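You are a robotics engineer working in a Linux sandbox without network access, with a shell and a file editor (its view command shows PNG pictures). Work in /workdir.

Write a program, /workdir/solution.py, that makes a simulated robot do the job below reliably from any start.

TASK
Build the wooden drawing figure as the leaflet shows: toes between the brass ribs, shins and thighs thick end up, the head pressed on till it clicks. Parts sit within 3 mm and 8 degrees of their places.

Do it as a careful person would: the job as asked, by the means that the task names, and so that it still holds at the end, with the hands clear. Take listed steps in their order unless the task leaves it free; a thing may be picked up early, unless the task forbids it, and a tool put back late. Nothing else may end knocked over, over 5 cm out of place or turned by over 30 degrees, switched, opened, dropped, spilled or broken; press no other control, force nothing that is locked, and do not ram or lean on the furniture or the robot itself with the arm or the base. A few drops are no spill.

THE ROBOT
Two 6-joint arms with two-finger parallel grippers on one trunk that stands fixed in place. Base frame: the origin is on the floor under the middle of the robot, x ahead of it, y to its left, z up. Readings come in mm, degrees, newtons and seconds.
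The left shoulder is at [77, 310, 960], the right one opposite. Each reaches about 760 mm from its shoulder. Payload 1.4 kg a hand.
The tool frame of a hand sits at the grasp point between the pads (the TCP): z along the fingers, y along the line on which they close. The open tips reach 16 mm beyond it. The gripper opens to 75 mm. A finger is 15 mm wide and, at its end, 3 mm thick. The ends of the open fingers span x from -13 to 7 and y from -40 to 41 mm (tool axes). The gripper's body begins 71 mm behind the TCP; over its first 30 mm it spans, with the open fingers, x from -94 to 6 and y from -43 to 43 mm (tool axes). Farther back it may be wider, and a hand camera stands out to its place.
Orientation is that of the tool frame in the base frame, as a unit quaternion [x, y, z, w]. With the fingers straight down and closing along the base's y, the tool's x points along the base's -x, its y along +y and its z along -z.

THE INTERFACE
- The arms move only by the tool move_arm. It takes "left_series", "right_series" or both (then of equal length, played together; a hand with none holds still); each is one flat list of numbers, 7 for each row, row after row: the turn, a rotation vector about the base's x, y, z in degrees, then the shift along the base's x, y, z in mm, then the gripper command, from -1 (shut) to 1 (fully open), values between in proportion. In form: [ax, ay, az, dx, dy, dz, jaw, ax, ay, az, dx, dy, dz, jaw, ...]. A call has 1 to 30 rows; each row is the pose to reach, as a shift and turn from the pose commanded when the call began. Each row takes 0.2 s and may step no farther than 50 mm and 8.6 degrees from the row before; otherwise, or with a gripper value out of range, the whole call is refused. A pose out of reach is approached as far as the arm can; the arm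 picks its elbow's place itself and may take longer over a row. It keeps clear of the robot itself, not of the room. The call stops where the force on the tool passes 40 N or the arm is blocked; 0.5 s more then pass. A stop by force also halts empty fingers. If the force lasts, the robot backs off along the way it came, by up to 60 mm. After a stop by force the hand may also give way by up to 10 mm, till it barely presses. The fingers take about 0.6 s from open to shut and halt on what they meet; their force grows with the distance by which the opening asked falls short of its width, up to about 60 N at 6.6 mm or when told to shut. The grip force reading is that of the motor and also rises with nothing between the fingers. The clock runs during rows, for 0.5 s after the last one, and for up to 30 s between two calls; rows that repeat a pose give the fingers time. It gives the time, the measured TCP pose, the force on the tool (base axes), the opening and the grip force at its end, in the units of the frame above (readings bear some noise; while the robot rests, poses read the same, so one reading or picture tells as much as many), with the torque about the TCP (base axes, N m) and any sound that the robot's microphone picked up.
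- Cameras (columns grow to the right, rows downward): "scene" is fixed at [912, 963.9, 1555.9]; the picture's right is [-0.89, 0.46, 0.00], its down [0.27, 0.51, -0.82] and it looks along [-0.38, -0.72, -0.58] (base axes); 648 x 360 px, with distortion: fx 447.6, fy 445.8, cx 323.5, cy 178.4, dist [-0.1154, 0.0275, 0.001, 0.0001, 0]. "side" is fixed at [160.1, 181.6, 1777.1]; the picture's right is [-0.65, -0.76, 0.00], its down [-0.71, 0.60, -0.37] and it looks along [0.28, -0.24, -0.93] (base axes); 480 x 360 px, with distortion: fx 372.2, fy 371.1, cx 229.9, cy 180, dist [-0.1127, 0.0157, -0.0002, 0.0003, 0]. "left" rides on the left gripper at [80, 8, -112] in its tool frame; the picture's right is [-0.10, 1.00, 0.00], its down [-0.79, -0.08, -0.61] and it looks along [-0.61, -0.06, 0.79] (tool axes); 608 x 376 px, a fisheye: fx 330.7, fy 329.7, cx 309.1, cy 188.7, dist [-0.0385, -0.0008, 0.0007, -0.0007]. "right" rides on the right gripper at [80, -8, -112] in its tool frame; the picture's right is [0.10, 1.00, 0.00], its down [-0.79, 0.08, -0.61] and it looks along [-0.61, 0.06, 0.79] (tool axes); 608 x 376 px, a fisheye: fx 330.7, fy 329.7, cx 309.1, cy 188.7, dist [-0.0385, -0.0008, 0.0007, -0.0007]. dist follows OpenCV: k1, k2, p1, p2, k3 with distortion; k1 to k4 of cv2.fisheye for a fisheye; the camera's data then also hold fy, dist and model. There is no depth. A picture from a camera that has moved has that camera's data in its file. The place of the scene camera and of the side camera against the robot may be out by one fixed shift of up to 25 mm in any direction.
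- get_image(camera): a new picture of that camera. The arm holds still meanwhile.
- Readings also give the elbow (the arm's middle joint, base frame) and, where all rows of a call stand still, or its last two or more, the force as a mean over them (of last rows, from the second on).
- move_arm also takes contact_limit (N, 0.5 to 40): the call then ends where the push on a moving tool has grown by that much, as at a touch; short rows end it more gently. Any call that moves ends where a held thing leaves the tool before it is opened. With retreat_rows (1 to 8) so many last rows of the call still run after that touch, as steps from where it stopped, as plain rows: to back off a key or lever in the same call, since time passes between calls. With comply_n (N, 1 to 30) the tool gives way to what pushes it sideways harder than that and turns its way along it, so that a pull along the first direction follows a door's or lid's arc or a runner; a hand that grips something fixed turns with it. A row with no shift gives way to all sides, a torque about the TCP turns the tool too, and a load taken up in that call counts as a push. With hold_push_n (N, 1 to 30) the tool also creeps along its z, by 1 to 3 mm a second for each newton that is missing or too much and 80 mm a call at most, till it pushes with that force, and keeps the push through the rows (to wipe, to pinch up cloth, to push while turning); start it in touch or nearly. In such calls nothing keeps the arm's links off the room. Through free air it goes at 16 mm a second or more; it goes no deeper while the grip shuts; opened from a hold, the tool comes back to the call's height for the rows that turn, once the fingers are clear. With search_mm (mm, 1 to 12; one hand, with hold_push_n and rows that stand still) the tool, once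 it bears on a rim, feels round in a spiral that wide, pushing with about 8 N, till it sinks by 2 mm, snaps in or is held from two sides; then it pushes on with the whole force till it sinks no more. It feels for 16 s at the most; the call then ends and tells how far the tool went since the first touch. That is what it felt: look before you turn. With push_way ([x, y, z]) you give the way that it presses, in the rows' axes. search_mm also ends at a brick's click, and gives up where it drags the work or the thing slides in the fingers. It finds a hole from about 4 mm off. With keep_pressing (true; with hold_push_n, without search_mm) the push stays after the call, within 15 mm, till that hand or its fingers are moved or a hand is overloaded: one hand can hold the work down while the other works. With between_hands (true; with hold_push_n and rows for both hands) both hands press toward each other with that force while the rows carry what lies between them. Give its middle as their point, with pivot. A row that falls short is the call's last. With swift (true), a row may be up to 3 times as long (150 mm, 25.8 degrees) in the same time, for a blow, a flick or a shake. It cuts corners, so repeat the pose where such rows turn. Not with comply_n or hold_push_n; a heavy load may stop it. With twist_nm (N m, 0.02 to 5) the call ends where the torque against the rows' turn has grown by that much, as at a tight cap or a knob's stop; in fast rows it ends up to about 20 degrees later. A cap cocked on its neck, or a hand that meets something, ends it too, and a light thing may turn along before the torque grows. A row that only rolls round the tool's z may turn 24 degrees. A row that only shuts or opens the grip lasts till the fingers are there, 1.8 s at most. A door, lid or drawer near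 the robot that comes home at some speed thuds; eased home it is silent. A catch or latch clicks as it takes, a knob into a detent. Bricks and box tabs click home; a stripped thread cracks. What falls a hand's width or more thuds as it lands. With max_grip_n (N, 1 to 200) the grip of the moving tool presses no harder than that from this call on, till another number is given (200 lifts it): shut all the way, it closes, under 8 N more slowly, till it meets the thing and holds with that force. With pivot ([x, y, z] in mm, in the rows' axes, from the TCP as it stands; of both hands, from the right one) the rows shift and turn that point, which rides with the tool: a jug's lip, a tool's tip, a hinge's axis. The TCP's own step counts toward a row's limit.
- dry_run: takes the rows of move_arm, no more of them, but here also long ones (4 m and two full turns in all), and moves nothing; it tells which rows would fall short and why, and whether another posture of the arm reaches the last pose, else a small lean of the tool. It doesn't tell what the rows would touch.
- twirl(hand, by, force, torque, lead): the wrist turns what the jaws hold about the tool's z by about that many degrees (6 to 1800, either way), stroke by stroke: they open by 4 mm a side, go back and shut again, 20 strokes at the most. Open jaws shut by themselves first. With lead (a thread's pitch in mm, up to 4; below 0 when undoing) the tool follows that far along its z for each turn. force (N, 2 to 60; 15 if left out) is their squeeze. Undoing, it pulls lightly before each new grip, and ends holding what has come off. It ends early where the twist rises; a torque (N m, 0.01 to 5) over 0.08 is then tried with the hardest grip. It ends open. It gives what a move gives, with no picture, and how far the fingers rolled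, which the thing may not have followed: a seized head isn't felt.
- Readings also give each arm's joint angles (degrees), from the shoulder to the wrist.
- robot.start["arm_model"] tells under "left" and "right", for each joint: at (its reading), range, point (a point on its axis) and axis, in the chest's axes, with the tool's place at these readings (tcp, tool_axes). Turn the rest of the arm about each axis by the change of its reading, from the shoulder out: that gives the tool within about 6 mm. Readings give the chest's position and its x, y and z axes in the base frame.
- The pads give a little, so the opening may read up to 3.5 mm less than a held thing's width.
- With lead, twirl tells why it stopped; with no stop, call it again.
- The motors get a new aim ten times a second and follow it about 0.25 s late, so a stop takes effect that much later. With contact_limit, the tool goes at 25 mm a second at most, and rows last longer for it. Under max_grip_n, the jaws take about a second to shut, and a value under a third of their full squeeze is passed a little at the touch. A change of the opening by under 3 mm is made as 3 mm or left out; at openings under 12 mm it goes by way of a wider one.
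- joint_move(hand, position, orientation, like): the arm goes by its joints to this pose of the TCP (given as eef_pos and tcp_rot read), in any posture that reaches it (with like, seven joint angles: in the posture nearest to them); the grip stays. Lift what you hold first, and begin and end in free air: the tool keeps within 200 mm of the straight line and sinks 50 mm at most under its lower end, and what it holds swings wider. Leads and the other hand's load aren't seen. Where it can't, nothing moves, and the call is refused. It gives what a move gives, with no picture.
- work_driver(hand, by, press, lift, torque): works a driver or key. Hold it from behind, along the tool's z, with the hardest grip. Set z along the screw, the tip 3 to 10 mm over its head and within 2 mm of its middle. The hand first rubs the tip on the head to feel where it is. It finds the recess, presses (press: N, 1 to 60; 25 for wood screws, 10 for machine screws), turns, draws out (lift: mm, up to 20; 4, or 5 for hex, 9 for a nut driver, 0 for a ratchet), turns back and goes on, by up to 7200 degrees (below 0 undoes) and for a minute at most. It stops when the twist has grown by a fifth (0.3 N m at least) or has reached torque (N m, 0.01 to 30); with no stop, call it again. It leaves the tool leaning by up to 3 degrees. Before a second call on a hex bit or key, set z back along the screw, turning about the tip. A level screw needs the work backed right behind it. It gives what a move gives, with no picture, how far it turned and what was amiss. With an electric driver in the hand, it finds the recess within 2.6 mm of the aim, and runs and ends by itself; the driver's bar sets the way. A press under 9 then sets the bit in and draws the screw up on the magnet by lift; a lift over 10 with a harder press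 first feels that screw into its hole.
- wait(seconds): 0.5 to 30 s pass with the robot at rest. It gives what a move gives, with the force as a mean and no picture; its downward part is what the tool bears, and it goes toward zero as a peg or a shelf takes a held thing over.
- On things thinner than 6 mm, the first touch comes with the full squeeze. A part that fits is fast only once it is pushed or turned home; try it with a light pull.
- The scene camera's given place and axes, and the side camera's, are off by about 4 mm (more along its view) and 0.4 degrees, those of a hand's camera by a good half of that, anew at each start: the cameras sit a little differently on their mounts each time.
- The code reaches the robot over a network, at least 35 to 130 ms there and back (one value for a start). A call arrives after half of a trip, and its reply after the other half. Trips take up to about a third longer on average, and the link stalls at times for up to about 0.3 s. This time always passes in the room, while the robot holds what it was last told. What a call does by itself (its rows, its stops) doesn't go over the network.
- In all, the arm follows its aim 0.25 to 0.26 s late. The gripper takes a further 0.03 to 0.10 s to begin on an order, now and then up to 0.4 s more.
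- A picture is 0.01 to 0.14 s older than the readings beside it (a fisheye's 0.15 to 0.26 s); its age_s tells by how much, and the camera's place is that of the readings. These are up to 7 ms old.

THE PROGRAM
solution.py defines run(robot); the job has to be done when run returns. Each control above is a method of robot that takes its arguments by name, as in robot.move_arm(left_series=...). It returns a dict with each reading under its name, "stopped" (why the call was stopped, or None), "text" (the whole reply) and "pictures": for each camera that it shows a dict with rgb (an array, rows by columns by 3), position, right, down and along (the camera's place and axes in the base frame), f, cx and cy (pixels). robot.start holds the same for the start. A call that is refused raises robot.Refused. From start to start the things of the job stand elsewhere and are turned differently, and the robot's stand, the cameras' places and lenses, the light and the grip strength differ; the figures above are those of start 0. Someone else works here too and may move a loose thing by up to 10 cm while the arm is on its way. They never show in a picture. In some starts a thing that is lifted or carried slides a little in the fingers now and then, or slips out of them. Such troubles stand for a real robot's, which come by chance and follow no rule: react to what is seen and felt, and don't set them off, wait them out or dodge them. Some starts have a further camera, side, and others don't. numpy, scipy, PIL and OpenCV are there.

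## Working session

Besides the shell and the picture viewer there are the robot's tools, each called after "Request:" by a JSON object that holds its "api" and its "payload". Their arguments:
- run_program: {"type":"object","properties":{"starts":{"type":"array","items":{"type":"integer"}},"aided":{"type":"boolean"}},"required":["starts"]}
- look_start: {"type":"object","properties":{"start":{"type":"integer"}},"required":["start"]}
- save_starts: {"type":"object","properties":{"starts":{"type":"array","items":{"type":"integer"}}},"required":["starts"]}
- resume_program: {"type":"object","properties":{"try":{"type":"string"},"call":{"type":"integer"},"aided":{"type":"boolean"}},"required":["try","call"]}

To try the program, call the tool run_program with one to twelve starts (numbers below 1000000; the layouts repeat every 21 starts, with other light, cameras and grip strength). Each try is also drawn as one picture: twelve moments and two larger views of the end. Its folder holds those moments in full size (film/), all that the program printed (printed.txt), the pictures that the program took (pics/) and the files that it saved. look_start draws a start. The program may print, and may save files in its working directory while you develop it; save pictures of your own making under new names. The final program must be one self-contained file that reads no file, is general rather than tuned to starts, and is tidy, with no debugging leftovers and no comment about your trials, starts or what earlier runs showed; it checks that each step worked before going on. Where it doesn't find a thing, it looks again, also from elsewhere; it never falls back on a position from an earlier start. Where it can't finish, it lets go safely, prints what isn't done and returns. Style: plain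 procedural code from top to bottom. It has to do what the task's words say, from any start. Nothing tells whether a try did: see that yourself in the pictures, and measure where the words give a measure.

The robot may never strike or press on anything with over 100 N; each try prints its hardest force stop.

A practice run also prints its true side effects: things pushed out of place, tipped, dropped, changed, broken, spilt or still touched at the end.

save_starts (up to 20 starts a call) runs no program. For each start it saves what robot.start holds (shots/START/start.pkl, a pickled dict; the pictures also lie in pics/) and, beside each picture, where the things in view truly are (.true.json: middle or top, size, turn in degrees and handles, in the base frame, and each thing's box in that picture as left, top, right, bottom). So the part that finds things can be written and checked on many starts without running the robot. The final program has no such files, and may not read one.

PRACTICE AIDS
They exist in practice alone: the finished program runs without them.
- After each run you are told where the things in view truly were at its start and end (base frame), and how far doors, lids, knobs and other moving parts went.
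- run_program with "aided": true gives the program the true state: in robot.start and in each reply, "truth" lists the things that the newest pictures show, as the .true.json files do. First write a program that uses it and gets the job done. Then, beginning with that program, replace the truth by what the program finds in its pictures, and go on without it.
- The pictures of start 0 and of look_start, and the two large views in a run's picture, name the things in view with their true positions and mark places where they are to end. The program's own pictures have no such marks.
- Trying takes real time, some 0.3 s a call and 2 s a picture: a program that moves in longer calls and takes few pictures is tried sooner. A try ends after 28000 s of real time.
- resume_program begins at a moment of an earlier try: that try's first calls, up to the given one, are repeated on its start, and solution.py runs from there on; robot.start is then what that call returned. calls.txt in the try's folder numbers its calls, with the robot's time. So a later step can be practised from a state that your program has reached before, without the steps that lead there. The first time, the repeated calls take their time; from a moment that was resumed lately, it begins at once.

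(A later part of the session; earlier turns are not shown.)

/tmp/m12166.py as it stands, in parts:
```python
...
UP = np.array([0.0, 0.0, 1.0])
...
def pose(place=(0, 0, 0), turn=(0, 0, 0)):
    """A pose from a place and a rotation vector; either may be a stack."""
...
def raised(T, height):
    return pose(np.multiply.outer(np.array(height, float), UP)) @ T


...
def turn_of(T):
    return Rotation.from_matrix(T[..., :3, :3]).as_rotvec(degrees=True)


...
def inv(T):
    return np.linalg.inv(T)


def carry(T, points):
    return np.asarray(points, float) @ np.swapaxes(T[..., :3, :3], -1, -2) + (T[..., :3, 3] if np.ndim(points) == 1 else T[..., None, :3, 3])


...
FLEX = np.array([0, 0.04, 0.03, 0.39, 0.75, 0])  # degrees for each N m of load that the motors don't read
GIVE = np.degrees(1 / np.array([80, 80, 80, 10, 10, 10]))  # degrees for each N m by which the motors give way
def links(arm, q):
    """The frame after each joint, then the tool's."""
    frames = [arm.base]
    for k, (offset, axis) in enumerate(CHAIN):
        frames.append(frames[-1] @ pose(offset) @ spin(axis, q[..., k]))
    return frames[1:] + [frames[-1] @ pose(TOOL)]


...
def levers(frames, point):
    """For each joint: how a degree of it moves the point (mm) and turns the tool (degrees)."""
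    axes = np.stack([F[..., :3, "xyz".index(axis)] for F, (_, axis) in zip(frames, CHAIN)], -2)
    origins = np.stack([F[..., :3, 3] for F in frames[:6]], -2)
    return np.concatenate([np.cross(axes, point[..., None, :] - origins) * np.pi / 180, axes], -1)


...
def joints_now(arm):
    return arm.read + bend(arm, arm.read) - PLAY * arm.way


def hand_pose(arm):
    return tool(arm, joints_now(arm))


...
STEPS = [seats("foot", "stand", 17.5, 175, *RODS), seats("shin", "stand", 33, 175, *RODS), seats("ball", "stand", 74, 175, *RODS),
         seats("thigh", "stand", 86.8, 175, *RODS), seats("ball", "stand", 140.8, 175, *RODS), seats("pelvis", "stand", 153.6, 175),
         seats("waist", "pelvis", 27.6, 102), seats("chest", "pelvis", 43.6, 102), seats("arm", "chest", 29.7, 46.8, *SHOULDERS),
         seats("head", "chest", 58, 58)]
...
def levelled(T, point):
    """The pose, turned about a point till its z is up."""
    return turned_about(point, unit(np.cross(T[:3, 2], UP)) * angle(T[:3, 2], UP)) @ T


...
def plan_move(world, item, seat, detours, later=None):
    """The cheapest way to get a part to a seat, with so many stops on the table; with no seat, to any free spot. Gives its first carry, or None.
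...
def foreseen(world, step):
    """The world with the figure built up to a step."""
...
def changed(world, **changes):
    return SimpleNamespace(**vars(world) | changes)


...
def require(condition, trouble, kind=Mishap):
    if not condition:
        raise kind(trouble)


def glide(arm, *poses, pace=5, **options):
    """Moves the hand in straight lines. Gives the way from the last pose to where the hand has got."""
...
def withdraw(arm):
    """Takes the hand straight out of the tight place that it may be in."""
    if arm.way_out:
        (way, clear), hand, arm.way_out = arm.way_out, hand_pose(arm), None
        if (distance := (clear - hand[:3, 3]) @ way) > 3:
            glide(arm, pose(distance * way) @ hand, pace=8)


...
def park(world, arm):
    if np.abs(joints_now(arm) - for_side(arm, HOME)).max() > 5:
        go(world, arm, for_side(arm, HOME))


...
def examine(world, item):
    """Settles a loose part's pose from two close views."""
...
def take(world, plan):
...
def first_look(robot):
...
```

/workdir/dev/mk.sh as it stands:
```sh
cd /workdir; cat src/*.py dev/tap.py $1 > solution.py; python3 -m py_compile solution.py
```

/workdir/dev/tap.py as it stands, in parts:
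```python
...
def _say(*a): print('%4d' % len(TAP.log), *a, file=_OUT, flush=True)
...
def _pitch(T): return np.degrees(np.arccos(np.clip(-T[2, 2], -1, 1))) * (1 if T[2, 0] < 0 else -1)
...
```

```bash
cd /workdir; for s in 5 7 11 15 16; do echo "== $s"; grep -h "RESULT\|take\|can't\|PRINT" runs/030_start$s/trace.txt | sed -e 's/  */ /g' | cut -c1-175; done; df -h /workdir | tail -1; du -sh runs
```

```text
== 5
 96 take arm right pitch 51>48 w 21.6 stop 0 cost 3.2 seat [ 450.5 -110.8 968.1]
 100 take arm conf 0.51 [ 547.4 -367.6 852.2] tilt 3.9 hd -88.5 [51] 
 111 take arm right pitch 51>48 w 21.6 stop 0 cost 3.2 seat [ 450.5 -110.8 968.1]
 116 take arm conf 0.56 [ 545.3 -369.6 853.4] tilt 5.7 hd -92.3 [56] 
 124 RESULT False pitch 52 width 19.8 [-0.5 0.1 1.3] [-0.4 0.4 -2. ] [0. 0.1 0.1] [ 2. -1.4 -0.5] [-0.5 0.4 -0.6]
 125 the arm can't be lifted with this grip
 134 take arm right pitch 27>30 w 21.6 stop 0 cost 3.3 seat [444.6 -26.8 970.1]
 139 take arm conf 0.52 [ 545.5 -331.6 853. ] tilt 3.5 hd 89.1 [52] 
 147 RESULT True pitch 26 width 19.8 [-0. -1.3 -0.4] [-3.1 -3.8 -4.4] [-0.9 0.6 0.3] [-4.5 2.3 -4.9] [-3.7 -5.4 0.3]
 148 the arm can't be lifted with this grip
 162 ** PRINT all last):
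 162 real 209 cpu 43 {'photograph': 1, 'search': 15, 'fit': 2, 'agreement': 0, 'take_stock': 22, 'first_look': 32, 'route': 5, 'look': 6, 'plan_move': 3, 'glide': 0, 'take': 1
== 7
 96 take arm right pitch 68>66 w 12.9 stop 0 cost 6.5 seat [524.6 -7.5 917.5]
 101 take arm conf 0.53 [ 598.5 -298.3 847.4] tilt 4.2 hd 94.4 [53] 
 115 RESULT True pitch 68 width 12.3 [0.7 0.4 0.8] [-0.3 0.1 -0.7] [ 0.2 -0. 0.1] [ 2.9 1.5 -2.8] [-0.7 1. 0.1]
 116 the arm can't be lifted with this grip
 124 take arm right pitch 68>66 w 12.9 stop 0 cost 6.5 seat [524.6 -7.5 917.5]
 129 take arm conf 0.54 [ 597.5 -298.4 847.8] tilt 4.1 hd 94.8 [54] 
 137 RESULT False pitch 68 width 12.3 [ 0.2 -0.1 -0.6] [ 0.6 0.6 -0.1] [0.1 0.2 0.2] [ 0. -0.5 -3.2] [ 0. -0.2 0.5]
 138 the arm can't be lifted with this grip
 145 take arm right pitch 74>72 w 12.9 stop 0 cost 5.5 seat [ 566.4 -137.5 916.5]
 149 take arm conf 0.51 [ 602.2 -336. 849.6] tilt 3.8 hd -88.7 [51] 
 157 RESULT True pitch 74 width 12.3 [-0.3 -0. -1.2] [-0.6 0.5 -1.9] [-0.1 0.2 -0.1] [ 3.5 -2.5 -2.8] [ 0.4 -1.1 -0.2]
 158 the arm can't be lifted with this grip
 165 take arm right pitch 74>72 w 12.9 stop 0 cost 5.5 seat [ 566.4 -137.5 916.5]
 170 take arm conf 0.52 [ 602.4 -336.3 847.9] tilt 3.6 hd -86.6 [52] 
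 178 RESULT False pitch 74 width 12.3 [-0. 0.2 -0.4] [-0.1 0.2 -2.1] [0.1 0.4 0. ] [-1. 0. -3.] [-0.5 0.3 0.1]
 179 the arm can't be lifted with this grip
 186 take arm right pitch 74>72 w 12.9 stop 0 cost 8.3 seat [524.2 -7.2 916.5]
 190 take arm conf 0.52 [ 598.5 -298.8 848.8] tilt 4.0 hd 95.1 [52] 
 198 RESULT True pitch 74 width 12.0 [-0.4 -0.7 -0.4] [-0.6 -0.3 -3.1] [-0.1 0.2 0. ] [ 1.5 0. -3.8] [0.3 0.2 0.8]
 199 the arm can't be lifted with this grip
 206 take arm right pitch 74>72 w 12.9 stop 0 cost 8.3 seat [524.2 -7.2 916.5]
 211 take arm conf 0.52 [ 599.1 -298.2 848.8] tilt 3.8 hd 94.3 [52] 
 222 RESULT False pitch 74 width 12.3 [-0.2 0.5 -0.5] [-0.9 0.1 -2.5] [0.1 0.5 0.2] [ 3.1 1.2 -2.5] [-0.3 0.4 0.9]
 223 the arm can't be lifted with this grip
 230 take arm right pitch 80>78 w 12.9 stop 0 cost 6.0 seat [ 566.4 -137.8 915.5]
 234 take arm conf 0.51 [ 602.7 -335.7 849. ] tilt 3.9 hd -88.1 [51] 
 242 RESULT True pitch 80 width 12.3 [-0.2 -0. 0.7] [-0.4 0.1 -4.7] [ 0.1 0.6 -0.1] [ 2.2 -2. -3.9] [-0.3 -1.3 0.1]
 243 the arm can't be lifted with this grip
 250 take arm right pitch 80>78 w 12.9 stop 0 cost 6.0 seat [ 566.4 -137.8 915.5]
 254 take arm conf 0.49 [ 603. -335.3 850. ] tilt 3.7 hd -90.9 [49] 
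 262 RESULT False pitch 80 width 12.3 [-0. 0.4 -0.2] [-2.6 0.1 -8.5] [ 0.6 1.8 -0.4] [ 4.6 -0.8 -4.2] [-0.7 0.1 0.5]
 263 the arm can't be lifted with this grip
 270 take arm right pitch 80>78 w 12.9 stop 0 cost 7.8 seat [521.8 -6.8 917.2]
 274 take arm conf 0.50 [ 599.6 -299.4 848.9] tilt 4.0 hd 95.9 [50] 
 291 RESULT True pitch 80 width 12.3 [-0.4 -0.1 -0.3] [-0.7 0.2 0.3] [ 0. -0.3 0.2] [ 2.5 1.7 -4.2] [0.1 0.8 0.3]
 292 the arm can't be lifted with this grip
 299 take arm right pitch 80>78 w 12.9 stop 0 cost 7.8 seat [521.8 -6.8 917.2]
 303 take arm conf 0.49 [ 598.3 -297.8 847.8] tilt 4.0 hd 94.6 [49] 
 317 RESULT False pitch 80 width 12.0 [-0.2 -0. -0.3] [-0.1 -0.1 1. ] [ 0.1 -0.1 0.4] [ 2.6 1.3 -2.7] [-0.2 1. -0.1]
 318 the arm can't be lifted with this grip
 325 take arm right pitch 81>78 w 12.9 stop 0 cost 6.3 seat [ 569.7 -134.7 913.1]
 329 take arm conf 0.50 [ 602.4 -335.4 849.2] tilt 3.9 hd -89.3 [50] 
 340 RESULT True pitch 80 width 12.3 [ 0.2 -0.3 2.5] [ 0. 0.6 -5. ] [-0.2 0.3 -0.2] [ 2.8 -2.2 -2.9] [-0.1 -0.9 0.1]
 341 the arm can't be lifted with this grip
 348 take arm right pitch 81>78 w 12.9 stop 0 cost 6.3 seat [ 569.7 -134.7 913.1]
 352 take arm conf 0.48 [ 602.6 -334.3 849.6] tilt 3.3 hd -89.0 [48] 
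 360 RESULT False pitch 81 width 12.3 [ 0.2 0.5 -0.1] [-0. -0.2 -1.7] [ 0.2 0.4 -0. ] [ 3.6 -1.6 -3.3] [0.4 0.5 0.7]
 361 the arm can't be lifted with this grip
 363 real 363 cpu 56 {'photograph': 2, 'search': 15, 'fit': 2, 'agreement': 0, 'take_stock': 22, 'first_look': 32, 'route': 10, 'look': 12, 'plan_move': 5, 'glide': 1, 'take':
== 11
 95 take arm left pitch 76>72 w 16.8 stop 0 cost 1.1 seat [416.3 -32.4 942.1]
 101 take arm conf 0.14 [ 495.3 -269.9 841.3] tilt 4.5 hd 92.1 [14] 
 109 take arm left pitch 76>72 w 16.8 stop 0 cost 1.1 seat [416.3 -32.4 942.1]
 115 take arm conf 0.13 [ 495.2 -270.7 842. ] tilt 4.6 hd 91.0 [13] 
 123 take arm right pitch 28>24 w 16.8 stop 0 cost 1.7 seat [417.4 -32.1 951.1]
 127 take arm conf 0.58 [ 496.1 -308.5 841.4] tilt 3.8 hd -89.1 [58] 
 133 the arm can't be lifted with this grip
 140 take arm right pitch 28>24 w 16.8 stop 0 cost 1.7 seat [417.4 -32.1 951.1]
 144 take arm conf 0.56 [ 496.4 -307.8 843.6] tilt 4.0 hd -91.8 [56] 
 152 RESULT False pitch 27 width 14.6 [-0.6 0.1 0.9] [0.2 0. 0.8] [0.1 0.2 0.1] [-0.5 0.5 -1.6] [-0.1 -0.5 -0.1]
 153 the arm can't be lifted with this grip
 161 take arm left pitch 76>72 w 16.8 stop 0 cost 1.7 seat [416.3 -32.4 942.1]
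 167 take arm conf 0.16 [ 496.1 -269.2 843.1] tilt 4.4 hd 93.2 [16] 
 175 take arm left pitch 76>72 w 16.8 stop 0 cost 1.7 seat [416.3 -32.4 942.1]
 181 take arm conf 0.17 [ 494.4 -269.3 842.7] tilt 4.6 hd 91.5 [17] 
 189 take arm right pitch 45>42 w 16.8 stop 0 cost 1.2 seat [417. -32.2 944.7]
 193 take arm conf 0.56 [ 497.5 -307.1 844.2] tilt 2.6 hd -94.2 [56] 
 201 RESULT True pitch 44 width 14.6 [ 0.3 0.3 -0.8] [-3.2 -1.3 -6.4] [-1.1 1. 0.5] [-1. -1.2 -5.4] [-0.9 -2.2 0.5]
 202 the arm can't be lifted with this grip
 209 take arm right pitch 45>42 w 16.8 stop 0 cost 1.2 seat [417. -32.2 944.7]
 214 take arm conf 0.55 [ 495.7 -306.3 842.7] tilt 0.1 hd -94.3 [55] 
 222 RESULT False pitch 45 width 14.7 [-0.9 -0.5 0.2] [-1.1 -0.5 -7.3] [-0.3 0.5 0. ] [ 0.7 -0.3 -4.5] [-0.5 -1. 0.1]
 223 the arm can't be lifted with this grip
 232 take arm left pitch 76>72 w 16.8 stop 0 cost 2.2 seat [416.3 -32.4 942.1]
 238 take arm conf 0.15 [ 494.2 -267.8 842.7] tilt 4.5 hd 91.6 [15] 
 246 take arm left pitch 76>72 w 16.8 stop 0 cost 2.2 seat [416.3 -32.4 942.1]
 252 take arm conf 0.16 [ 494.6 -268.8 841.8] tilt 4.3 hd 91.1 [16] 
 260 take arm right pitch 24>24 w 21.6 stop 0 cost 1.9 seat [433.1 -28.2 953.2]
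 265 take arm conf 0.58 [ 495.8 -305. 842.2] tilt 0.2 hd -94.7 [58] 
 273 RESULT True pitch 24 width 19.7 [-0.1 -0. 0.8] [ 0.3 0.7 -1.3] [0.1 0. 0.1] [ 1. 0.3 -3.1] [-0.3 0. 0.6]
 274 the arm can't be lifted with this grip
 281 take arm right pitch 24>24 w 21.6 stop 0 cost 1.9 seat [433.1 -28.2 953.2]
 286 take arm conf 0.55 [ 497.2 -306.1 842.8] tilt 3.1 hd -93.3 [55] 
 294 RESULT False pitch 24 width 19.7 [ 0.3 -0.1 1.5] [-0.3 0.1 -1.9] [ 0.1 0.1 -0.3] [ 0.6 1.6 -1.7] [-0.4 -0.1 2. ]
 295 the arm can't be lifted with this grip
 297 real 324 cpu 56 {'photograph': 2, 'search': 14, 'fit': 2, 'agreement': 0, 'take_stock': 21, 'first_look': 32, 'route': 13, 'look': 11, 'plan_move': 3, 'take': 6, 'glide':
== 15
 95 take arm right pitch 52>48 w 21.6 stop 0 cost 2.4 seat [445.5 -56. 961.7]
 99 take arm conf 0.48 [ 591.8 -330.5 846.7] tilt 4.4 hd 89.5 [48] 
 110 RESULT True pitch 52 width 19.8 [-0.1 -0.7 -0.4] [-2.3 2.5 -7.7] [0.8 1. 0.1] [-0.9 -0.5 -4.9] [-2.2 2.2 -0.5]
 111 the arm can't be lifted with this grip
 118 take arm right pitch 52>48 w 21.6 stop 0 cost 2.4 seat [445.5 -56. 961.7]
 122 take arm conf 0.53 [ 589.9 -329.9 847.4] tilt 0.1 hd 97.6 [53] 
 130 RESULT False pitch 52 width 19.8 [0. 0.4 0.9] [ 0.2 0.2 -0.6] [ 0.1 0.3 -0.1] [-1.2 -0.6 -2.3] [-0.1 0.5 7.8]
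 131 the arm can't be lifted with this grip
 138 take arm right pitch 63>60 w 21.6 stop 0 cost 3.5 seat [442.3 -48.7 962.3]
 142 take arm conf 0.52 [ 589.9 -365.9 847.1] tilt 3.6 hd -90.5 [52] 
 150 RESULT True pitch 63 width 19.8 [-0.2 0.2 -0.4] [-2.8 -0.5 -7.6] [-0.5 1.2 -0.1] [-2.3 1.4 -4.2] [-0.7 -1.2 0.4]
 151 the arm can't be lifted with this grip
 158 take arm right pitch 63>60 w 21.6 stop 0 cost 3.5 seat [442.3 -48.7 962.3]
 163 take arm conf 0.54 [ 590. -364.7 848.3] tilt 0.1 hd -90.5 [54] 
 171 RESULT False pitch 64 width 19.8 [-1.2 -0.8 -0.3] [-1.2 -1.4 -3.9] [-0.6 0.5 -0. ] [ 0.6 1.7 -4. ] [-0.1 0.8 0.3]
 172 the arm can't be lifted with this grip
 179 take arm right pitch 63>60 w 21.6 stop 0 cost 3.4 seat [443. -57.4 962.3]
 183 take arm conf 0.55 [ 591.8 -327.7 847.9] tilt 3.8 hd 87.5 [55] 
 191 RESULT True pitch 64 width 19.8 [-0.4 0. 0.6] [-0.4 -0.1 -3. ] [ 0.4 0.1 -0.1] [ 0.1 -0.7 -2.8] [-0.4 0.5 0.2]
 192 the arm can't be lifted with this grip
 199 take arm right pitch 63>60 w 21.6 stop 0 cost 3.4 seat [443. -57.4 962.3]
 204 take arm conf 0.57 [ 592.3 -327.7 847.5] tilt 0.1 hd 95.4 [57] 
 212 RESULT False pitch 64 width 19.8 [ 0.2 -0.1 0.3] [-0.1 0.1 -3.1] [ 0.1 -0.3 0.2] [-0.3 -0.1 -2.7] [0.4 0.2 2.5]
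 213 the arm can't be lifted with this grip
 221 take arm right pitch 33>36 w 21.6 stop 0 cost 4.9 seat [528.5 -48.2 963.1]
 225 take arm conf 0.49 [ 592.3 -365.2 847.2] tilt 3.7 hd -91.3 [49] 
 233 RESULT True pitch 33 width 19.8 [-0.1 0.5 -1.9] [-2.3 1.4 -6.1] [ 0.4 0.7 -0.1] [-3.5 -0.8 -4. ] [-1.9 3.2 0.6]
 234 the arm can't be lifted with this grip
 242 take arm right pitch 33>36 w 21.6 stop 0 cost 4.9 seat [528.5 -48.2 963.1]
 247 take arm conf 0.47 [ 590.6 -361.4 845.1] tilt 2.7 hd -88.2 [47] 
 255 RESULT False pitch 33 width 19.8 [ 0.2 0.1 -0.1] [-0.2 0.1 -1.4] [0. 0.1 0.1] [-0.7 0.1 -2.1] [-0.2 -0.1 2.9]
 256 the arm can't be lifted with this grip
 263 take arm right pitch 46>42 w 21.6 stop 0 cost 4.6 seat [446.1 -55.6 962.5]
 267 take arm conf 0.52 [ 592.7 -322.7 847.3] tilt 4.3 hd 90.3 [52] 
 275 RESULT True pitch 46 width 19.8 [-0.3 -0.5 -2. ] [-3. 0.6 -6.8] [0.4 1. 0.1] [-2.1 -0.7 -4.3] [-2.2 2. -1.9]
 276 the arm can't be lifted with this grip
 283 take arm right pitch 46>42 w 21.6 stop 0 cost 4.6 seat [446.1 -55.6 962.5]
 287 take arm conf 0.53 [ 591.6 -321. 847.6] tilt 4.2 hd 92.0 [53] 
 295 RESULT False pitch 46 width 19.8 [-1.1 0.9 -0.2] [-2.7 1.2 -5.6] [ 0.5 0.8 -0.1] [-5.2 -1.4 -4.8] [-1.6 1. 1.5]
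 296 the arm can't be lifted with this grip
 304 take arm right pitch 65>60 w 21.6 stop 0 cost 4.1 seat [442.3 -48.7 962.3]
 308 take arm conf 0.55 [ 590.9 -359.6 846.7] tilt 5.1 hd -91.6 [55] 
 316 RESULT True pitch 65 width 19.8 [ 0.1 0.4 -1.7] [-3.2 -1.9 -7.4] [-0.6 1.8 -0.2] [-9.2 4.4 -4.5] [-1.8 -2.2 -0.4]
 317 the arm can't be lifted with this grip
 325 take arm right pitch 65>60 w 21.6 stop 0 cost 4.1 seat [442.3 -48.7 962.3]
 329 take arm conf 0.51 [ 591.5 -362.2 848.7] tilt 4.6 hd -93.9 [51] 
 337 RESULT False pitch 65 width 19.8 [ 0. -0.4 3.7] [-0.5 -0.1 -2.3] [-0.1 0.3 -0.2] [ 0.1 0.1 -2.3] [-0.2 -0. 3.3]
 338 the arm can't be lifted with this grip
 340 real 363 cpu 59 {'photograph': 2, 'search': 15, 'fit': 2, 'agreement': 0, 'take_stock': 22, 'first_look': 33, 'route': 14, 'look': 13, 'plan_move': 4, 'glide': 1, 'take':
== 16
 95 take arm right pitch 44>48 w 21.6 stop 0 cost 2.0 seat [542. -33.7 956.5]
 100 take arm conf 0.47 [ 524.9 -359.2 845.1] tilt 3.8 hd -85.4 [47] 
 108 RESULT True pitch 44 width 19.6 [-0.1 0.4 2.5] [-0.5 0.2 -0.2] [ 0.2 -0.1 0.2] [-2.2 -0.7 -2.5] [ 0.1 -0.8 -0.1]
 109 the arm can't be lifted with this grip
 117 take arm right pitch 44>48 w 21.6 stop 0 cost 2.0 seat [542. -33.7 956.5]
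 122 take arm conf 0.46 [ 523.7 -359.7 846. ] tilt 3.8 hd -83.0 [46] 
 130 RESULT False pitch 44 width 19.6 [-0.5 -0.1 0.1] [-0.7 -0.1 -0.5] [-0.1 0.1 -0. ] [ 0. 0. -2.7] [-0.9 -0.2 0.2]
 131 the arm can't be lifted with this grip
 138 take arm right pitch 40>36 w 16.8 stop 0 cost 1.5 seat [445.2 -38.4 950.1]
 142 take arm conf 0.54 [ 520.4 -322. 846.3] tilt 4.2 hd 95.9 [54] 
 150 RESULT True pitch 40 width 18.5 [ 0. -0.2 -0.6] [-0.7 -0.1 -1.5] [-0.2 0.3 0.1] [ 0.9 -0.3 -3.2] [-0.7 0.5 0.1]
 151 the arm can't be lifted with this grip
 158 take arm right pitch 40>36 w 16.8 stop 0 cost 1.5 seat [445.2 -38.4 950.1]
 162 take arm conf 0.54 [ 519.7 -321.6 846.3] tilt 3.0 hd 100.0 [54] 
 173 RESULT False pitch 40 width 14.4 [-0.8 0.2 1.8] [-0.1 0.2 -1.2] [-0.1 0.3 0.1] [-0.7 -0.8 -2.2] [-0.3 0.3 0.1]
 174 the arm can't be lifted with this grip
 182 take arm right pitch 43>48 w 21.6 stop 0 cost 2.4 seat [539.3 -33.8 961. ]
 187 take arm conf 0.52 [ 523.5 -361. 845.4] tilt 5.1 hd -83.7 [52] 
 195 RESULT True pitch 43 width 20.0 [-0.3 0.5 0.1] [-0.1 0.2 -1.1] [-0.1 0.1 0.2] [ 0.5 -0.1 -2.1] [ 0.1 -0.6 0.3]
 196 the arm can't be lifted with this grip
 204 take arm right pitch 43>48 w 21.6 stop 0 cost 2.4 seat [539.3 -33.8 961. ]
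 209 take arm conf 0.45 [ 526.2 -359.8 846.6] tilt 4.0 hd -83.5 [45] 
 217 RESULT False pitch 43 width 20.0 [-0.1 -0.2 0.5] [-0.1 -0.2 -2.3] [-0. 0.1 -0.2] [-0.2 -0.3 -2.1] [0.1 0.1 0.9]
 218 the arm can't be lifted with this grip
 225 take arm right pitch 46>42 w 16.8 stop 0 cost 1.7 seat [444.9 -38.4 949.7]
 229 take arm conf 0.56 [ 521.8 -322.8 845.9] tilt 4.2 hd 96.3 [56] 
 237 RESULT True pitch 46 width 14.4 [-0.1 0.4 1. ] [0.2 1.7 0.9] [0.6 0.1 0. ] [ 1. 1.1 -2. ] [0.4 1.8 0. ]
 238 the arm can't be lifted with this grip
 246 take arm right pitch 46>42 w 16.8 stop 0 cost 1.7 seat [444.9 -38.4 949.7]
 251 take arm conf 0.54 [ 521. -324. 846.8] tilt 4.2 hd 96.3 [54] 
 259 RESULT False pitch 46 width 14.4 [-0.6 -0. -1.2] [ 0.3 2.4 -6.3] [ 0.8 0.1 -0.2] [-3.3 -1. -4.9] [2.9 2.9 1.1]
 260 the arm can't be lifted with this grip
 268 take arm right pitch 62>66 w 21.6 stop 0 cost 4.9 seat [541.6 -33.7 954.9]
 272 take arm conf 0.39 [ 530.3 -358.7 846.7] tilt 3.9 hd -82.9 [39] 
 280 RESULT True pitch 62 width 20.0 [-0.6 0.5 0.1] [ 0.2 0.2 -0.5] [0.1 0. 0.1] [ 1.2 0.3 -1.3] [0.2 0.1 1.7]
 281 the arm can't be lifted with this grip
 289 take arm right pitch 62>66 w 21.6 stop 0 cost 4.9 seat [541.6 -33.7 954.9]
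 294 take arm conf 0.37 [ 530.1 -360.3 845.9] tilt 4.0 hd -81.7 [37] 
 302 RESULT False pitch 63 width 20.0 [-0.2 -0.1 -0.2] [-0.1 0.3 0.4] [ 0. -0. 0.] [-0.4 0.5 -3.4] [-0.1 0.4 0.6]
 303 the arm can't be lifted with this grip
 310 take arm right pitch 64>60 w 21.6 stop 0 cost 3.3 seat [455.8 -42.2 961.6]
 314 take arm conf 0.28 [ 514.5 -321.9 847.2] tilt 4.7 hd 84.6 [28] 
 321 take arm right pitch 64>60 w 21.6 stop 0 cost 3.3 seat [455.8 -42.2 961.6]
 325 take arm conf 0.38 [ 516.9 -320.7 847.7] tilt 5.1 hd 85.5 [38] 
 333 RESULT False pitch 64 width 19.6 [ 0.2 -0.3 -1.2] [-0. 0.1 0.3] [ 0.1 -0.2 0. ] [ 0.2 -1. -2.2] [0.2 0. 3. ]
 334 the arm can't be lifted with this grip
 336 real 360 cpu 59 {'photograph': 2, 'search': 15, 'fit': 2, 'agreement': 0, 'take_stock': 22, 'first_look': 32, 'route': 15, 'look': 13, 'plan_move': 4, 'glide': 1, 'take':
/dev/vda        252G  5.7G   76G   7% /
2.8G	runs
```

View /workdir/start0/pics/000_scene.png

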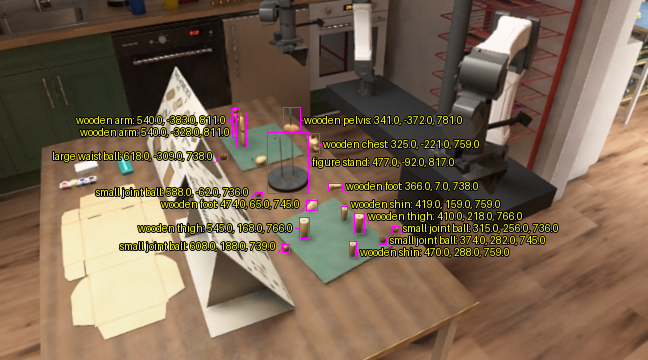

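```bash
cd /workdir; cat > dev/x2.py <<'EOF'

LEG = 5
def draw_off(arm, item):
    hand, bore = hand_pose(arm), carry(item.T, 7 * UP)
    straight = levelled(item.T, bore) @ inv(item.T) @ hand
    lever = levers(links(arm, joints_now(arm)), bore)[:, :3]
    slant = lever.T * (GIVE + FLEX) @ lever @ UP
    aim = pose(LEG * slant / slant[2]) @ straight
    m0 = glide(arm, aim, pace=3)
    m = glide(arm, raised(aim, 13 - LEG), pace=3)
    e = turn_of(hand_pose(arm) @ inv(straight)); moved = (hand_pose(arm) - straight)[:3, 3]
    m2 = glide(arm, hand, pace=3)
    _say('RESULT', LEG, 'pitch %.0f' % _pitch(hand), 'width %.1f' % arm.width, slant / slant[2] * LEG, m0, 'moved', moved, e, m2)
    return False
def _run(robot):
    global LEG
    world = first_look(robot); later = foreseen(world, STEPS[8])
    for n in range(12):
        item = [i for i in world.loose if i.kind == "arm"][n % 2]
        LEG = (5, 8)[n // 2 % 2]
        try:
            world.setbacks = 0; examine(world, item)
            world.setbacks = (n // 2) * 2
            plans = [p for s in STEPS[8] if (p := plan_move(world, item, s, 0, changed(later, setbacks=world.setbacks)))]
            plan = min(plans, key=lambda p: p.cost) if plans else plan_move(world, item, None, 0)
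            world.setbacks = 0
            require(plan, 'no plan')
            take(world, plan)
        except Mishap as t:
            _say(t)
            if all(i is not item for i in world.loose): world.loose.append(item)
            for a in world.arms: withdraw(a)
    for a in world.arms: park(world, a)
EOF
sh dev/mk.sh dev/x2.py; tail -12 runs/030_start5/trace.txt | cut -c1-200
```

```text
 162 ** PRINT all last):
  File "solution.py", line 1885, in run
    try: _run(TAP)
         ~~~~^^^^^
  File "solution.py", line 1913, in _run
    item = [i for i in world.loose if i.kind == "arm"][n // 2 % 2]
           ~~~~~~~~~~~~~~~~~~~~~~~~~~~~~~~~~~~~~~~~~~~^^^^^^^^^^^^
IndexError: list index out of range

 162 mem 466
 162 real 209 cpu 43 {'photograph': 1, 'search': 15, 'fit': 2, 'agreement': 0, 'take_stock': 22, 'first_look': 32, 'route': 5, 'look': 6, 'plan_move': 3, 'glide': 0, 'take': 1}
```

Request:
{"api": "run_program", "payload": {"starts": [15,5,11,7]}}

```text
start 15: the program ran to its end; ended at 616 s after 298 calls; force stops 0; side effects: none; picture: runs/031_start15/film.png
truly, at the start (base frame, mm): figure stand middle [494.0, -53.0, 817.0], turned -176.0 degrees; wooden foot middle [373.0, -110.0, 738.0], turned 170.0 degrees; wooden foot middle [466.0, 324.0, 738.0], turned -44.0 degrees; wooden shin middle [460.0, 135.0, 759.0], turned -90.0 degrees; wooden shin middle [530.0, 255.0, 759.0], turned -90.0 degrees; small joint ball middle [516.0, 330.0, 736.0], turned -24.0 degrees; small joint ball middle [382.0, 62.0, 736.0], turned 138.0 degrees; wooden thigh middle [591.0, 126.0, 766.0], turned -137.0 degrees; wooden thigh middle [460.0, 195.0, 766.0], turned -90.0 degrees; small joint ball middle [624.0, 337.0, 736.0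], turned -138.0 degrees; small joint ball middle [375.0, 287.0, 736.0], turned -36.0 degrees; wooden pelvis middle [450.0, -312.0, 790.0], turned 89.0 degrees; large waist ball middle [435.0, -182.0, 738.0], turned 56.0 degrees; wooden chest middle [618.0, -503.0, 759.0], turned 72.0 degrees; wooden arm middle [590.0, -383.0, 811.0], turned -90.0 degrees; wooden arm middle [590.0, -328.0, 811.0], turned 90.0 degrees
truly, at the end (base frame, mm): figure stand middle [494.0, -53.0, 817.0], turned -176.0 degrees; wooden foot middle [373.0, -110.0, 738.0], turned 170.0 degrees; wooden foot middle [466.0, 324.0, 738.0], turned -44.0 degrees; wooden shin middle [460.0, 135.0, 759.0], turned -90.0 degrees; wooden shin middle [530.0, 255.0, 759.0], turned -90.0 degrees; small joint ball middle [516.0, 330.0, 736.0], turned -24.0 degrees; small joint ball middle [382.0, 62.0, 736.0], turned 138.0 degrees; wooden thigh middle [591.0, 126.0, 766.0], turned -137.0 degrees; wooden thigh middle [460.0, 195.0, 766.0], turned -90.0 degrees; small joint ball middle [624.0, 337.0, 736.0], turned -138.0 degrees; small joint ball middle [375.0, 287.0, 736.0], turned -36.0 degrees; wooden pelvis middle [453.0, -321.0, 790.0], turned 96.0 degrees; large waist ball middle [435.0, -182.0, 738.0], turned 56.0 degrees; wooden chest middle [617.0, -503.0, 759.0], turned 73.0 degrees; wooden arm middle [609.0, -473.0, 744.0], turned 62.0 degrees; wooden arm middle [593.0, -321.0, 812.0], turned 97.0 degrees

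start 5: the program ran to its end; ended at 670 s after 307 calls; force stops 0; side effects: none; picture: runs/031_start5/film.png
truly, at the start (base frame, mm): figure stand middle [449.0, -69.0, 817.0], turned -87.0 degrees; wooden foot middle [350.0, 44.0, 738.0], turned -57.0 degrees; wooden foot middle [330.0, -33.0, 738.0], turned 12.0 degrees; wooden shin middle [419.0, 150.0, 759.0], turned -91.0 degrees; wooden shin middle [492.0, 268.0, 759.0], turned -91.0 degrees; small joint ball middle [335.0, -102.0, 736.0], turned -149.0 degrees; small joint ball middle [568.0, 216.0, 745.0], turned 140.0 degrees; wooden thigh middle [571.0, 141.0, 766.0], turned 92.0 degrees; wooden thigh middle [420.0, 210.0, 766.0], turned -91.0 degrees; small joint ball middle [474.0, 362.0, 736.0], turned -114.0 degrees; small joint ball middle [564.0, 68.0, 745.0], turned -27.0 degrees; wooden pelvis middle [607.0, -193.0, 781.0], turned -95.0 degrees; large waist ball middle [319.0, -318.0, 738.0], turned -152.0 degrees; wooden chest middle [404.0, -245.0, 768.0], turned -70.0 degrees; wooden arm middle [540.0, -383.0, 811.0], turned -90.0 degrees; wooden arm middle [540.0, -328.0, 811.0], turned 90.0 degrees
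truly, at the end (base frame, mm): figure stand middle [449.0, -69.0, 817.0], turned -87.0 degrees; wooden foot middle [350.0, 44.0, 738.0], turned -57.0 degrees; wooden foot middle [330.0, -33.0, 738.0], turned 12.0 degrees; wooden shin middle [419.0, 150.0, 759.0], turned -91.0 degrees; wooden shin middle [492.0, 268.0, 759.0], turned -91.0 degrees; small joint ball middle [335.0, -102.0, 736.0], turned -149.0 degrees; small joint ball middle [568.0, 216.0, 745.0], turned 140.0 degrees; wooden thigh middle [571.0, 141.0, 766.0], turned 92.0 degrees; wooden thigh middle [420.0, 210.0, 766.0], turned -91.0 degrees; small joint ball middle [474.0, 362.0, 736.0], turned -114.0 degrees; small joint ball middle [564.0, 68.0, 745.0], turned -27.0 degrees; wooden pelvis middle [611.0, -192.0, 781.0], turned -87.0 degrees; large waist ball middle [319.0, -318.0, 738.0], turned -152.0 degrees; wooden chest middle [408.0, -235.0, 768.0], turned -78.0 degrees; wooden arm middle [522.0, -391.0, 813.0], turned -99.0 degrees; wooden arm middle [531.0, -337.0, 811.0], turned 81.0 degrees

start 11: the program ran to its end; ended at 726 s after 350 calls; force stops 0; side effects: none; picture: runs/031_start11/film.png
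truly, at the start (base frame, mm): figure stand middle [482.0, -18.0, 817.0], turned 14.0 degrees; wooden foot middle [284.0, -4.0, 738.0], turned 73.0 degrees; wooden foot middle [382.0, 102.0, 747.0], turned 168.0 degrees; wooden shin middle [368.0, 197.0, 759.0], turned 70.0 degrees; wooden shin middle [446.0, 304.0, 759.0], turned -85.0 degrees; small joint ball middle [291.0, 316.0, 736.0], turned 56.0 degrees; small joint ball middle [512.0, 101.0, 745.0], turned 156.0 degrees; wooden thigh middle [525.0, 190.0, 766.0], turned -85.0 degrees; wooden thigh middle [381.0, 238.0, 766.0], turned -85.0 degrees; small joint ball middle [386.0, 382.0, 736.0], turned 5.0 degrees; small joint ball middle [262.0, 258.0, 736.0], turned 14.0 degrees; wooden pelvis middle [378.0, -245.0, 790.0], turned -163.0 degrees; large waist ball middle [276.0, -272.0, 738.0], turned 163.0 degrees; wooden chest middle [414.0, -487.0, 759.0], turned 161.0 degrees; wooden arm middle [501.0, -318.0, 811.0], turned -89.0 degrees; wooden arm middle [499.0, -264.0, 811.0], turned 91.0 degrees
truly, at the end (base frame, mm): figure stand middle [482.0, -18.0, 817.0], turned 14.0 degrees; wooden foot middle [284.0, -4.0, 738.0], turned 73.0 degrees; wooden foot middle [382.0, 102.0, 747.0], turned 168.0 degrees; wooden shin middle [368.0, 197.0, 759.0], turned 70.0 degrees; wooden shin middle [446.0, 304.0, 759.0], turned -85.0 degrees; small joint ball middle [291.0, 316.0, 736.0], turned 56.0 degrees; small joint ball middle [512.0, 101.0, 745.0], turned 156.0 degrees; wooden thigh middle [525.0, 190.0, 766.0], turned -85.0 degrees; wooden thigh middle [381.0, 238.0, 766.0], turned -85.0 degrees; small joint ball middle [386.0, 382.0, 736.0], turned 5.0 degrees; small joint ball middle [262.0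, 258.0, 736.0], turned 14.0 degrees; wooden pelvis middle [381.0, -246.0, 790.0], turned -162.0 degrees; large waist ball middle [276.0, -272.0, 738.0], turned 163.0 degrees; wooden chest middle [414.0, -487.0, 759.0], turned 161.0 degrees; wooden arm middle [505.0, -314.0, 812.0], turned -87.0 degrees; wooden arm middle [503.0, -260.0, 811.0], turned 93.0 degrees

start 7: the program ran to its end; ended at 810 s after 392 calls; force stops 0; side effects: none; picture: runs/031_start7/film.png
truly, at the start (base frame, mm): figure stand middle [548.0, -24.0, 817.0], turned -74.0 degrees; wooden foot middle [540.0, 420.0, 738.0], turned 108.0 degrees; wooden foot middle [619.0, 366.0, 738.0], turned 63.0 degrees; wooden shin middle [478.0, 171.0, 759.0], turned -90.0 degrees; wooden shin middle [548.0, 291.0, 759.0], turned -90.0 degrees; small joint ball middle [396.0, 297.0, 736.0], turned -39.0 degrees; small joint ball middle [412.0, 32.0, 736.0], turned -106.0 degrees; wooden thigh middle [599.0, 180.0, 766.0], turned 54.0 degrees; wooden thigh middle [466.0, 243.0, 766.0], turned -40.0 degrees; small joint ball middle [381.0, 219.0, 736.0], turned -12.0 degrees; small joint ball middle [548.0, 247.0, 745.0], turned 158.0 degrees; wooden pelvis middle [547.0, -306.0, 790.0], turned 40.0 degrees; large waist ball middle [391.0, -217.0, 738.0], turned 84.0 degrees; wooden chest middle [508.0, -208.0, 768.0], turned -16.0 degrees; wooden arm middle [608.0, -350.0, 811.0], turned -86.0 degrees; wooden arm middle [604.0, -295.0, 811.0], turned 94.0 degrees
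truly, at the end (base frame, mm): figure stand middle [548.0, -24.0, 817.0], turned -74.0 degrees; wooden foot middle [540.0, 420.0, 738.0], turned 108.0 degrees; wooden foot middle [619.0, 366.0, 738.0], turned 63.0 degrees; wooden shin middle [478.0, 171.0, 759.0], turned -90.0 degrees; wooden shin middle [548.0, 291.0, 759.0], turned -90.0 degrees; small joint ball middle [396.0, 297.0, 736.0], turned -39.0 degrees; small joint ball middle [412.0, 32.0, 736.0], turned -106.0 degrees; wooden thigh middle [599.0, 180.0, 766.0], turned 54.0 degrees; wooden thigh middle [466.0, 243.0, 766.0], turned -40.0 degrees; small joint ball middle [381.0, 219.0, 736.0], turned -12.0 degrees; small joint ball middle [548.0, 247.0, 745.0], turned 158.0 degrees; wooden pelvis middle [555.0, -306.0, 790.0], turned 41.0 degrees; large waist ball middle [391.0, -217.0, 738.0], turned 84.0 degrees; wooden chest middle [514.0, -210.0, 768.0], turned -15.0 degrees; wooden arm middle [617.0, -349.0, 811.0], turned -85.0 degrees; wooden arm middle [612.0, -295.0, 811.0], turned 95.0 degrees
```

```bash
cd /workdir; for s in 15 5 11 7; do echo "== $s"; grep -h "RESULT\|take arm conf\|PRINT\|has moved\|isn't\|met some\|!!" runs/031_start$s/trace.txt | sed -e 's/  */ /g; s/\[ /[/g; s/ *\]/]/g; s/take arm conf//' | cut -c1-150; done
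```

```text
== 15
 99  0.53 [591.6 -330.8 847.5] tilt 4.3 hd 89.7 [53] 
 107 RESULT 5 pitch 52 width 19.8 [2.1 -1.1 5.] [-1.7 0.9 -2.9] moved [0.6 -0.4 12.8] [0.2 0.4 -0.] [0.1 0.4 4.6]
 121  0.50 [593.3 -369.9 847.1] tilt 3.8 hd -89.2 [50] 
 129 RESULT 5 pitch 32 width 19.8 [2.8 -0.9 5.] [-2.3 1.6 -5.5] moved [1. 4. 5.4] [0.9 0.6 0.] [1.6 3.3 0.7]
 142  0.53 [593.6 -327.7 847.8] tilt 6.2 hd 92.4 [53] 
 150 RESULT 8 pitch 48 width 19.8 [3.8 -1.6 8.] [-5.1 2.4 -6.7] moved [-1.4 -0.8 7.4] [1. 1.4 0.1] [0.1 1.3 1.9]
 162  0.49 [596.1 -366. 847.5] tilt 3.5 hd -85.2 [49] 
 173 RESULT 8 pitch 33 width 19.8 [4.7 -1.4 8.] [-1.5 2.1 -7.6] moved [2.1 1.1 5.8] [0.7 1.2 0.] [2.4 2.8 3.]
 185  0.50 [596.3 -325.3 849.2] tilt 3.9 hd 96.7 [50] 
 193 RESULT 5 pitch 58 width 19.8 [2.3 -0.8 5.] [-1.1 0.2 -1.3] moved [1.6 -0.6 12.4] [-0. 0.5 -0.] [0.6 0.7 1.8]
 213  0.54 [596. -323.2 847.] tilt 4.0 hd 96.7 [54] 
 221 RESULT 8 pitch 64 width 19.8 [3.2 -1.2 8.] [-2.8 -0.1 -6.6] moved [0.1 -0.1 2.8] [0.5 1.4 0.3] [-0.6 0.4 0.5]
 241  0.50 [594.5 -323.6 847.9] tilt 4.2 hd 97.2 [50] 
 249 RESULT 5 pitch 52 width 19.8 [2.5 -0.9 5.] [-2.2 -0.2 -5.] moved [0.2 -0.9 2.] [0.7 1. -0.2] [-0. 0.5 3.8]
 261  0.55 [600.3 -361.8 847.8] tilt 4.0 hd -83.9 [55] 
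 269 RESULT 5 pitch 33 width 19.8 [2.9 -0.9 5.] [-2.3 1. -2.4] moved [3.8 -1. 20.1] [-0.5 -0.6 -0.2] [4. -0.7 14.7]
 281  0.51 [595.3 -323.2 847.2] tilt 4.1 hd 97.3 [51] 
 289 RESULT 8 pitch 40 width 19.8 [4.3 -1.4 8.] [-3.6 0.3 -4.] moved [1.3 -1.7 11.6] [0.2 0.8 -0.] [0.1 0. 1.6]
 298 the arm isn't where it was
== 5
 101  0.55 [547.7 -364.1 852.8] tilt 3.7 hd -89.8 [55] 
 109 RESULT 5 pitch 51 width 19.8 [2. 1.1 5.] [-1.9 -0.7 -4.2] moved [-0.6 0.8 9.9] [-0.1 1.1 -0.4] [-0.9 -0.1 1.3]
 122  0.38 [544.5 -327.3 853.2] tilt 4.5 hd 95.5 [38] 
 136 RESULT 5 pitch -27 width 12.4 [1.1 -1.1 5.] [-0.8 0.5 -1.6] moved [0. -0.4 9.1] [0.3 0.5 0.2] [-0.2 0.3 1.]
 149  0.52 [541.5 -363.3 852.6] tilt 2.8 hd -91.3 [52] 
 157 RESULT 8 pitch 49 width 19.8 [3.6 1.7 8.] [-6.9 -2.1 -6.5] moved [-2.3 2.2 5.4] [-0.3 1.9 -0.2] [-3. -0.4 1.7]
 169  0.41 [533.7 -325.2 853.3] tilt 8.0 hd 94.8 [41] 
 177 RESULT 8 pitch 52 width 14.6 [2.6 -2.4 8.] [-2.3 1.4 0.2] moved [0.9 -1.1 10.6] [0.4 0.6 0.] [-0. 0.8 1.2]
 189  0.42 [539.7 -363.7 853.3] tilt 2.9 hd -106.2 [42] 
 197 RESULT 5 pitch 50 width 19.8 [3. 0.5 5.] [-2.7 -0.2 -2.7] moved [0.6 0.3 10.] [-0.1 0.8 -0.1] [0.3 -0.8 2.8]
 210  0.44 [539.1 -324.9 852.5] tilt 3.8 hd 85.4 [44] 
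 218 RESULT 5 pitch 27 width 19.6 [3.1 0.5 5.] [-2.3 -1. -3.8] moved [-0.8 -0.5 7.8] [-0.4 1.2 0.3] [0.1 -3. 4.1]
 230  0.45 [533.1 -367.6 852.6] tilt 3.6 hd -93.2 [45] 
 241 RESULT 8 pitch 57 width 19.8 [3.3 1.6 8.] [-3. -1.3 -6.7] moved [0.9 1.6 6.2] [-0.4 0.9 0.1] [0.1 -1.8 0.1]
 250 the arm isn't where it was
 262  0.69 [533.9 -367.7 852.5] tilt 0.1 hd -104.3 [69] 
 273 RESULT 5 pitch -30 width 15.4 [1.4 1.2 5.] [-1.5 -0.4 -3.9] moved [0.5 0.1 4.6] [-0.6 0.3 0.4] [-0.9 -2.4 2.7]
 281 the arm isn't where it was
 291  0.59 [532.4 -373.6 853.2] tilt 2.5 hd -102.3 [59] 
 299 RESULT 8 pitch 32 width 19.8 [4.9 0.7 8.] [-4.2 -0.1 -3.2] moved [2.3 0.7 14.3] [0.1 0.8 -0.3] [0.1 -0.8 3.5]
 307 the arm isn't where it was
== 11
 99  0.52 [501.8 -278.7 840.3] tilt 4.2 hd 90.4 [52] 
 107 RESULT 5 pitch 52 width 19.7 [2.6 -1.3 5.] [-1.8 -0. -3.] moved [1.8 -1.1 15.6] [0.2 0.3 0.3] [0.3 0.1 1.6]
 121  0.54 [502.8 -317.4 841.2] tilt 4.1 hd -90.3 [54] 
 132 RESULT 5 pitch 28 width 14.6 [1.8 1.3 5.] [-0.9 -2.3 -0.1] moved [0.7 -0.2 12.2] [-0.4 0.3 -0.1] [1.1 -1.4 0.6]
 145  0.52 [501.8 -276.8 841.3] tilt 3.9 hd 90.4 [52] 
 153 RESULT 8 pitch 33 width 19.7 [5. -1.5 8.] [-4.1 0.9 -1.4] moved [1. -0.4 11.9] [0.2 1.2 0.4] [0.3 0.7 1.]
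 165  0.54 [505.4 -315.2 841.8] tilt 3.8 hd -89.7 [54] 
 173 RESULT 8 pitch 34 width 14.6 [2.4 2.6 8.] [-0.1 -1.4 -5.1] moved [0. 0.8 6.8] [-0.6 1. -0.] [1.3 -0.1 2.]
 186  0.49 [503.9 -277.4 841.7] tilt 4.5 hd 88.9 [49] 
 194 RESULT 5 pitch 33 width 19.7 [2.6 -1.1 5.] [-2.5 0.2 1.4] moved [0.5 -0.2 13.5] [0.1 0.7 0.3] [-0.5 0.4 0.]
 208  0.54 [505.3 -314.6 840.7] tilt 3.5 hd -90.5 [54] 
 216 RESULT 5 pitch 28 width 14.6 [1.8 1.3 5.] [0.3 -2.7 -1.3] moved [1.5 0.5 14.2] [-0.5 0.3 -0.2] [1.4 -1.5 -1.]
 230  0.56 [506.1 -274.7 841.2] tilt 4.0 hd 91.4 [56] 
 238 RESULT 8 pitch 34 width 19.7 [2.7 -2. 8.] [-1.2 0.7 0.6] moved [1.3 -1.5 13.3] [-0. 0.4 0.2] [0. 0.3 0.1]
 252  0.58 [507.4 -313.6 841.6] tilt 2.9 hd -90.7 [58] 
 260 RESULT 8 pitch 27 width 19.7 [3. 1.6 8.] [-2.7 -0.1 -0.3] moved [0.7 1.2 12.7] [-0.3 0.7 -0.2] [0.2 -0.2 -0.]
 274  0.52 [507. -275.3 841.4] tilt 3.7 hd 91.2 [52] 
 282 RESULT 5 pitch 64 width 19.7 [2.1 -1.1 5.] [-1.8 0.5 -3.5] moved [-1.3 -0.5 4.3] [1. 1.1 0.1] [-1.7 1.3 1.6]
 296  0.46 [506.9 -313.2 841.6] tilt 4.1 hd -88.5 [46] 
 304 RESULT 5 pitch 32 width 19.7 [2.1 -1.3 5.] [-2.5 1.6 -3.] moved [1.2 -0.1 14.9] [0.3 0.1 0.4] [0.7 -0. 0.8]
 317  0.50 [505.7 -273.7 841.1] tilt 4.3 hd 92.1 [50] 
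 328 RESULT 8 pitch 32 width 19.9 [3.3 2.1 8.] [-3. -1.7 -1.4] moved [1.8 1.4 14.1] [-0. 0.8 -0.4] [1. 0.8 1.6]
 340  0.60 [509.2 -312.3 841.8] tilt 4.1 hd -90.8 [60] 
 348 RESULT 8 pitch 46 width 19.7 [4.7 1.9 8.] [-4.5 -1.5 -1.7] moved [1.2 0.5 10.8] [-0.4 1.1 -0.2] [0.2 -0.3 1.]
== 7
 101  0.55 [599. -296.2 847.3] tilt 4.3 hd 94.1 [55] 
 109 RESULT 5 pitch 68 width 12.3 [2. -0. 5.] [-2.3 -0. -3.5] moved [0. 0.2 8.8] [0. 1.1 -0.] [0.1 0.7 1.1]
 121  0.50 [604. -333.9 847.5] tilt 3.8 hd -86.6 [50] 
 132 RESULT 5 pitch 71 width 12.3 [0.9 0.4 5.] [-0.9 -0.7 -3.5] moved [-0.1 0.3 8.5] [-0.2 0.6 -0.1] [0.1 -0.8 2.2]
 145  0.52 [600.6 -296. 847.6] tilt 4.2 hd 95.7 [52] 
 156 RESULT 8 pitch 74 width 12.3 [2.6 0.1 8.] [-2.8 -0.8 -4.8] moved [0.4 -0.5 9.] [-0. 1. 0.3] [0.4 0.8 -0.4]
 169  0.53 [602.8 -334.7 849.] tilt 5.4 hd -86.5 [53] 
 177 RESULT 8 pitch 68 width 12.3 [2.9 -0.1 8.] [-2.4 0.6 -5.9] moved [1.7 0. 12.2] [0. 0.3 -0.] [1.6 -1.5 2.6]
 189  0.53 [602.9 -296. 847.7] tilt 4.3 hd 96.2 [53] 
 197 RESULT 5 pitch 69 width 12.3 [1.9 -0. 5.] [-1.7 -0.4 -2.1] moved [0.2 0.2 10.5] [-0.2 0.6 -0.] [1.2 0.4 1.4]
 210  0.53 [608. -334.7 848.7] tilt 4.0 hd -89.3 [53] 
 218 RESULT 5 pitch 71 width 12.0 [0.8 0.4 5.] [1.2 -0.2 -2.] moved [1.7 -0.1 14.7] [-0.4 -0.6 0.1] [0.2 -1.1 -0.2]
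 231  0.57 [605.2 -297.1 847.5] tilt 4.3 hd 95.7 [57] 
 242 RESULT 8 pitch 68 width 12.3 [3.1 -0. 8.] [-3.2 0.2 -3.8] moved [0.2 -0.5 6.6] [0.1 1.1 0.1] [0.7 0.4 1.5]
 255  0.46 [608.6 -335.6 848.] tilt 4.1 hd -85.0 [46] 
 275 RESULT 8 pitch 80 width 12.0 [2. -0.2 8.] [-0.2 1.1 -1.] moved [1.8 0.5 12.3] [-0.1 0.3 0.3] [0.9 -1.6 2.1]
 287  0.57 [607.1 -297.3 848.1] tilt 3.9 hd 95.8 [57] 
 301 RESULT 5 pitch 68 width 12.6 [1.9 -0. 5.] [-1.2 -1. -2.1] moved [0.6 -0.9 9.6] [0.2 0.7 0.] [-0.3 0.8 0.8]
 314  0.48 [610.8 -333.8 848.] tilt 3.9 hd -86.6 [48] 
 334 RESULT 5 pitch 80 width 12.3 [1.3 -0.2 5.] [0.7 0.5 1.5] moved [1.3 -0.8 8.6] [-0.1 0.2 -0.3] [1.2 -1.5 0.8]
 347  0.59 [606.6 -297.2 848.] tilt 4.0 hd 95.5 [59] 
 358 RESULT 8 pitch 66 width 12.3 [3.3 -0.1 8.] [-4. -1.2 -6.3] moved [0.5 -0.9 9.] [-0. 1.2 0.3] [1.7 0.9 3.3]
 370  0.51 [613.3 -333.6 848.4] tilt 3.6 hd -87.5 [51] 
 390 RESULT 8 pitch 77 width 12.0 [0.9 0.4 8.] [-1.7 -0.8 -7.] moved [1. -0.3 12.6] [-0.6 -0.1 -0.] [0.2 -1.4 2.1]
```

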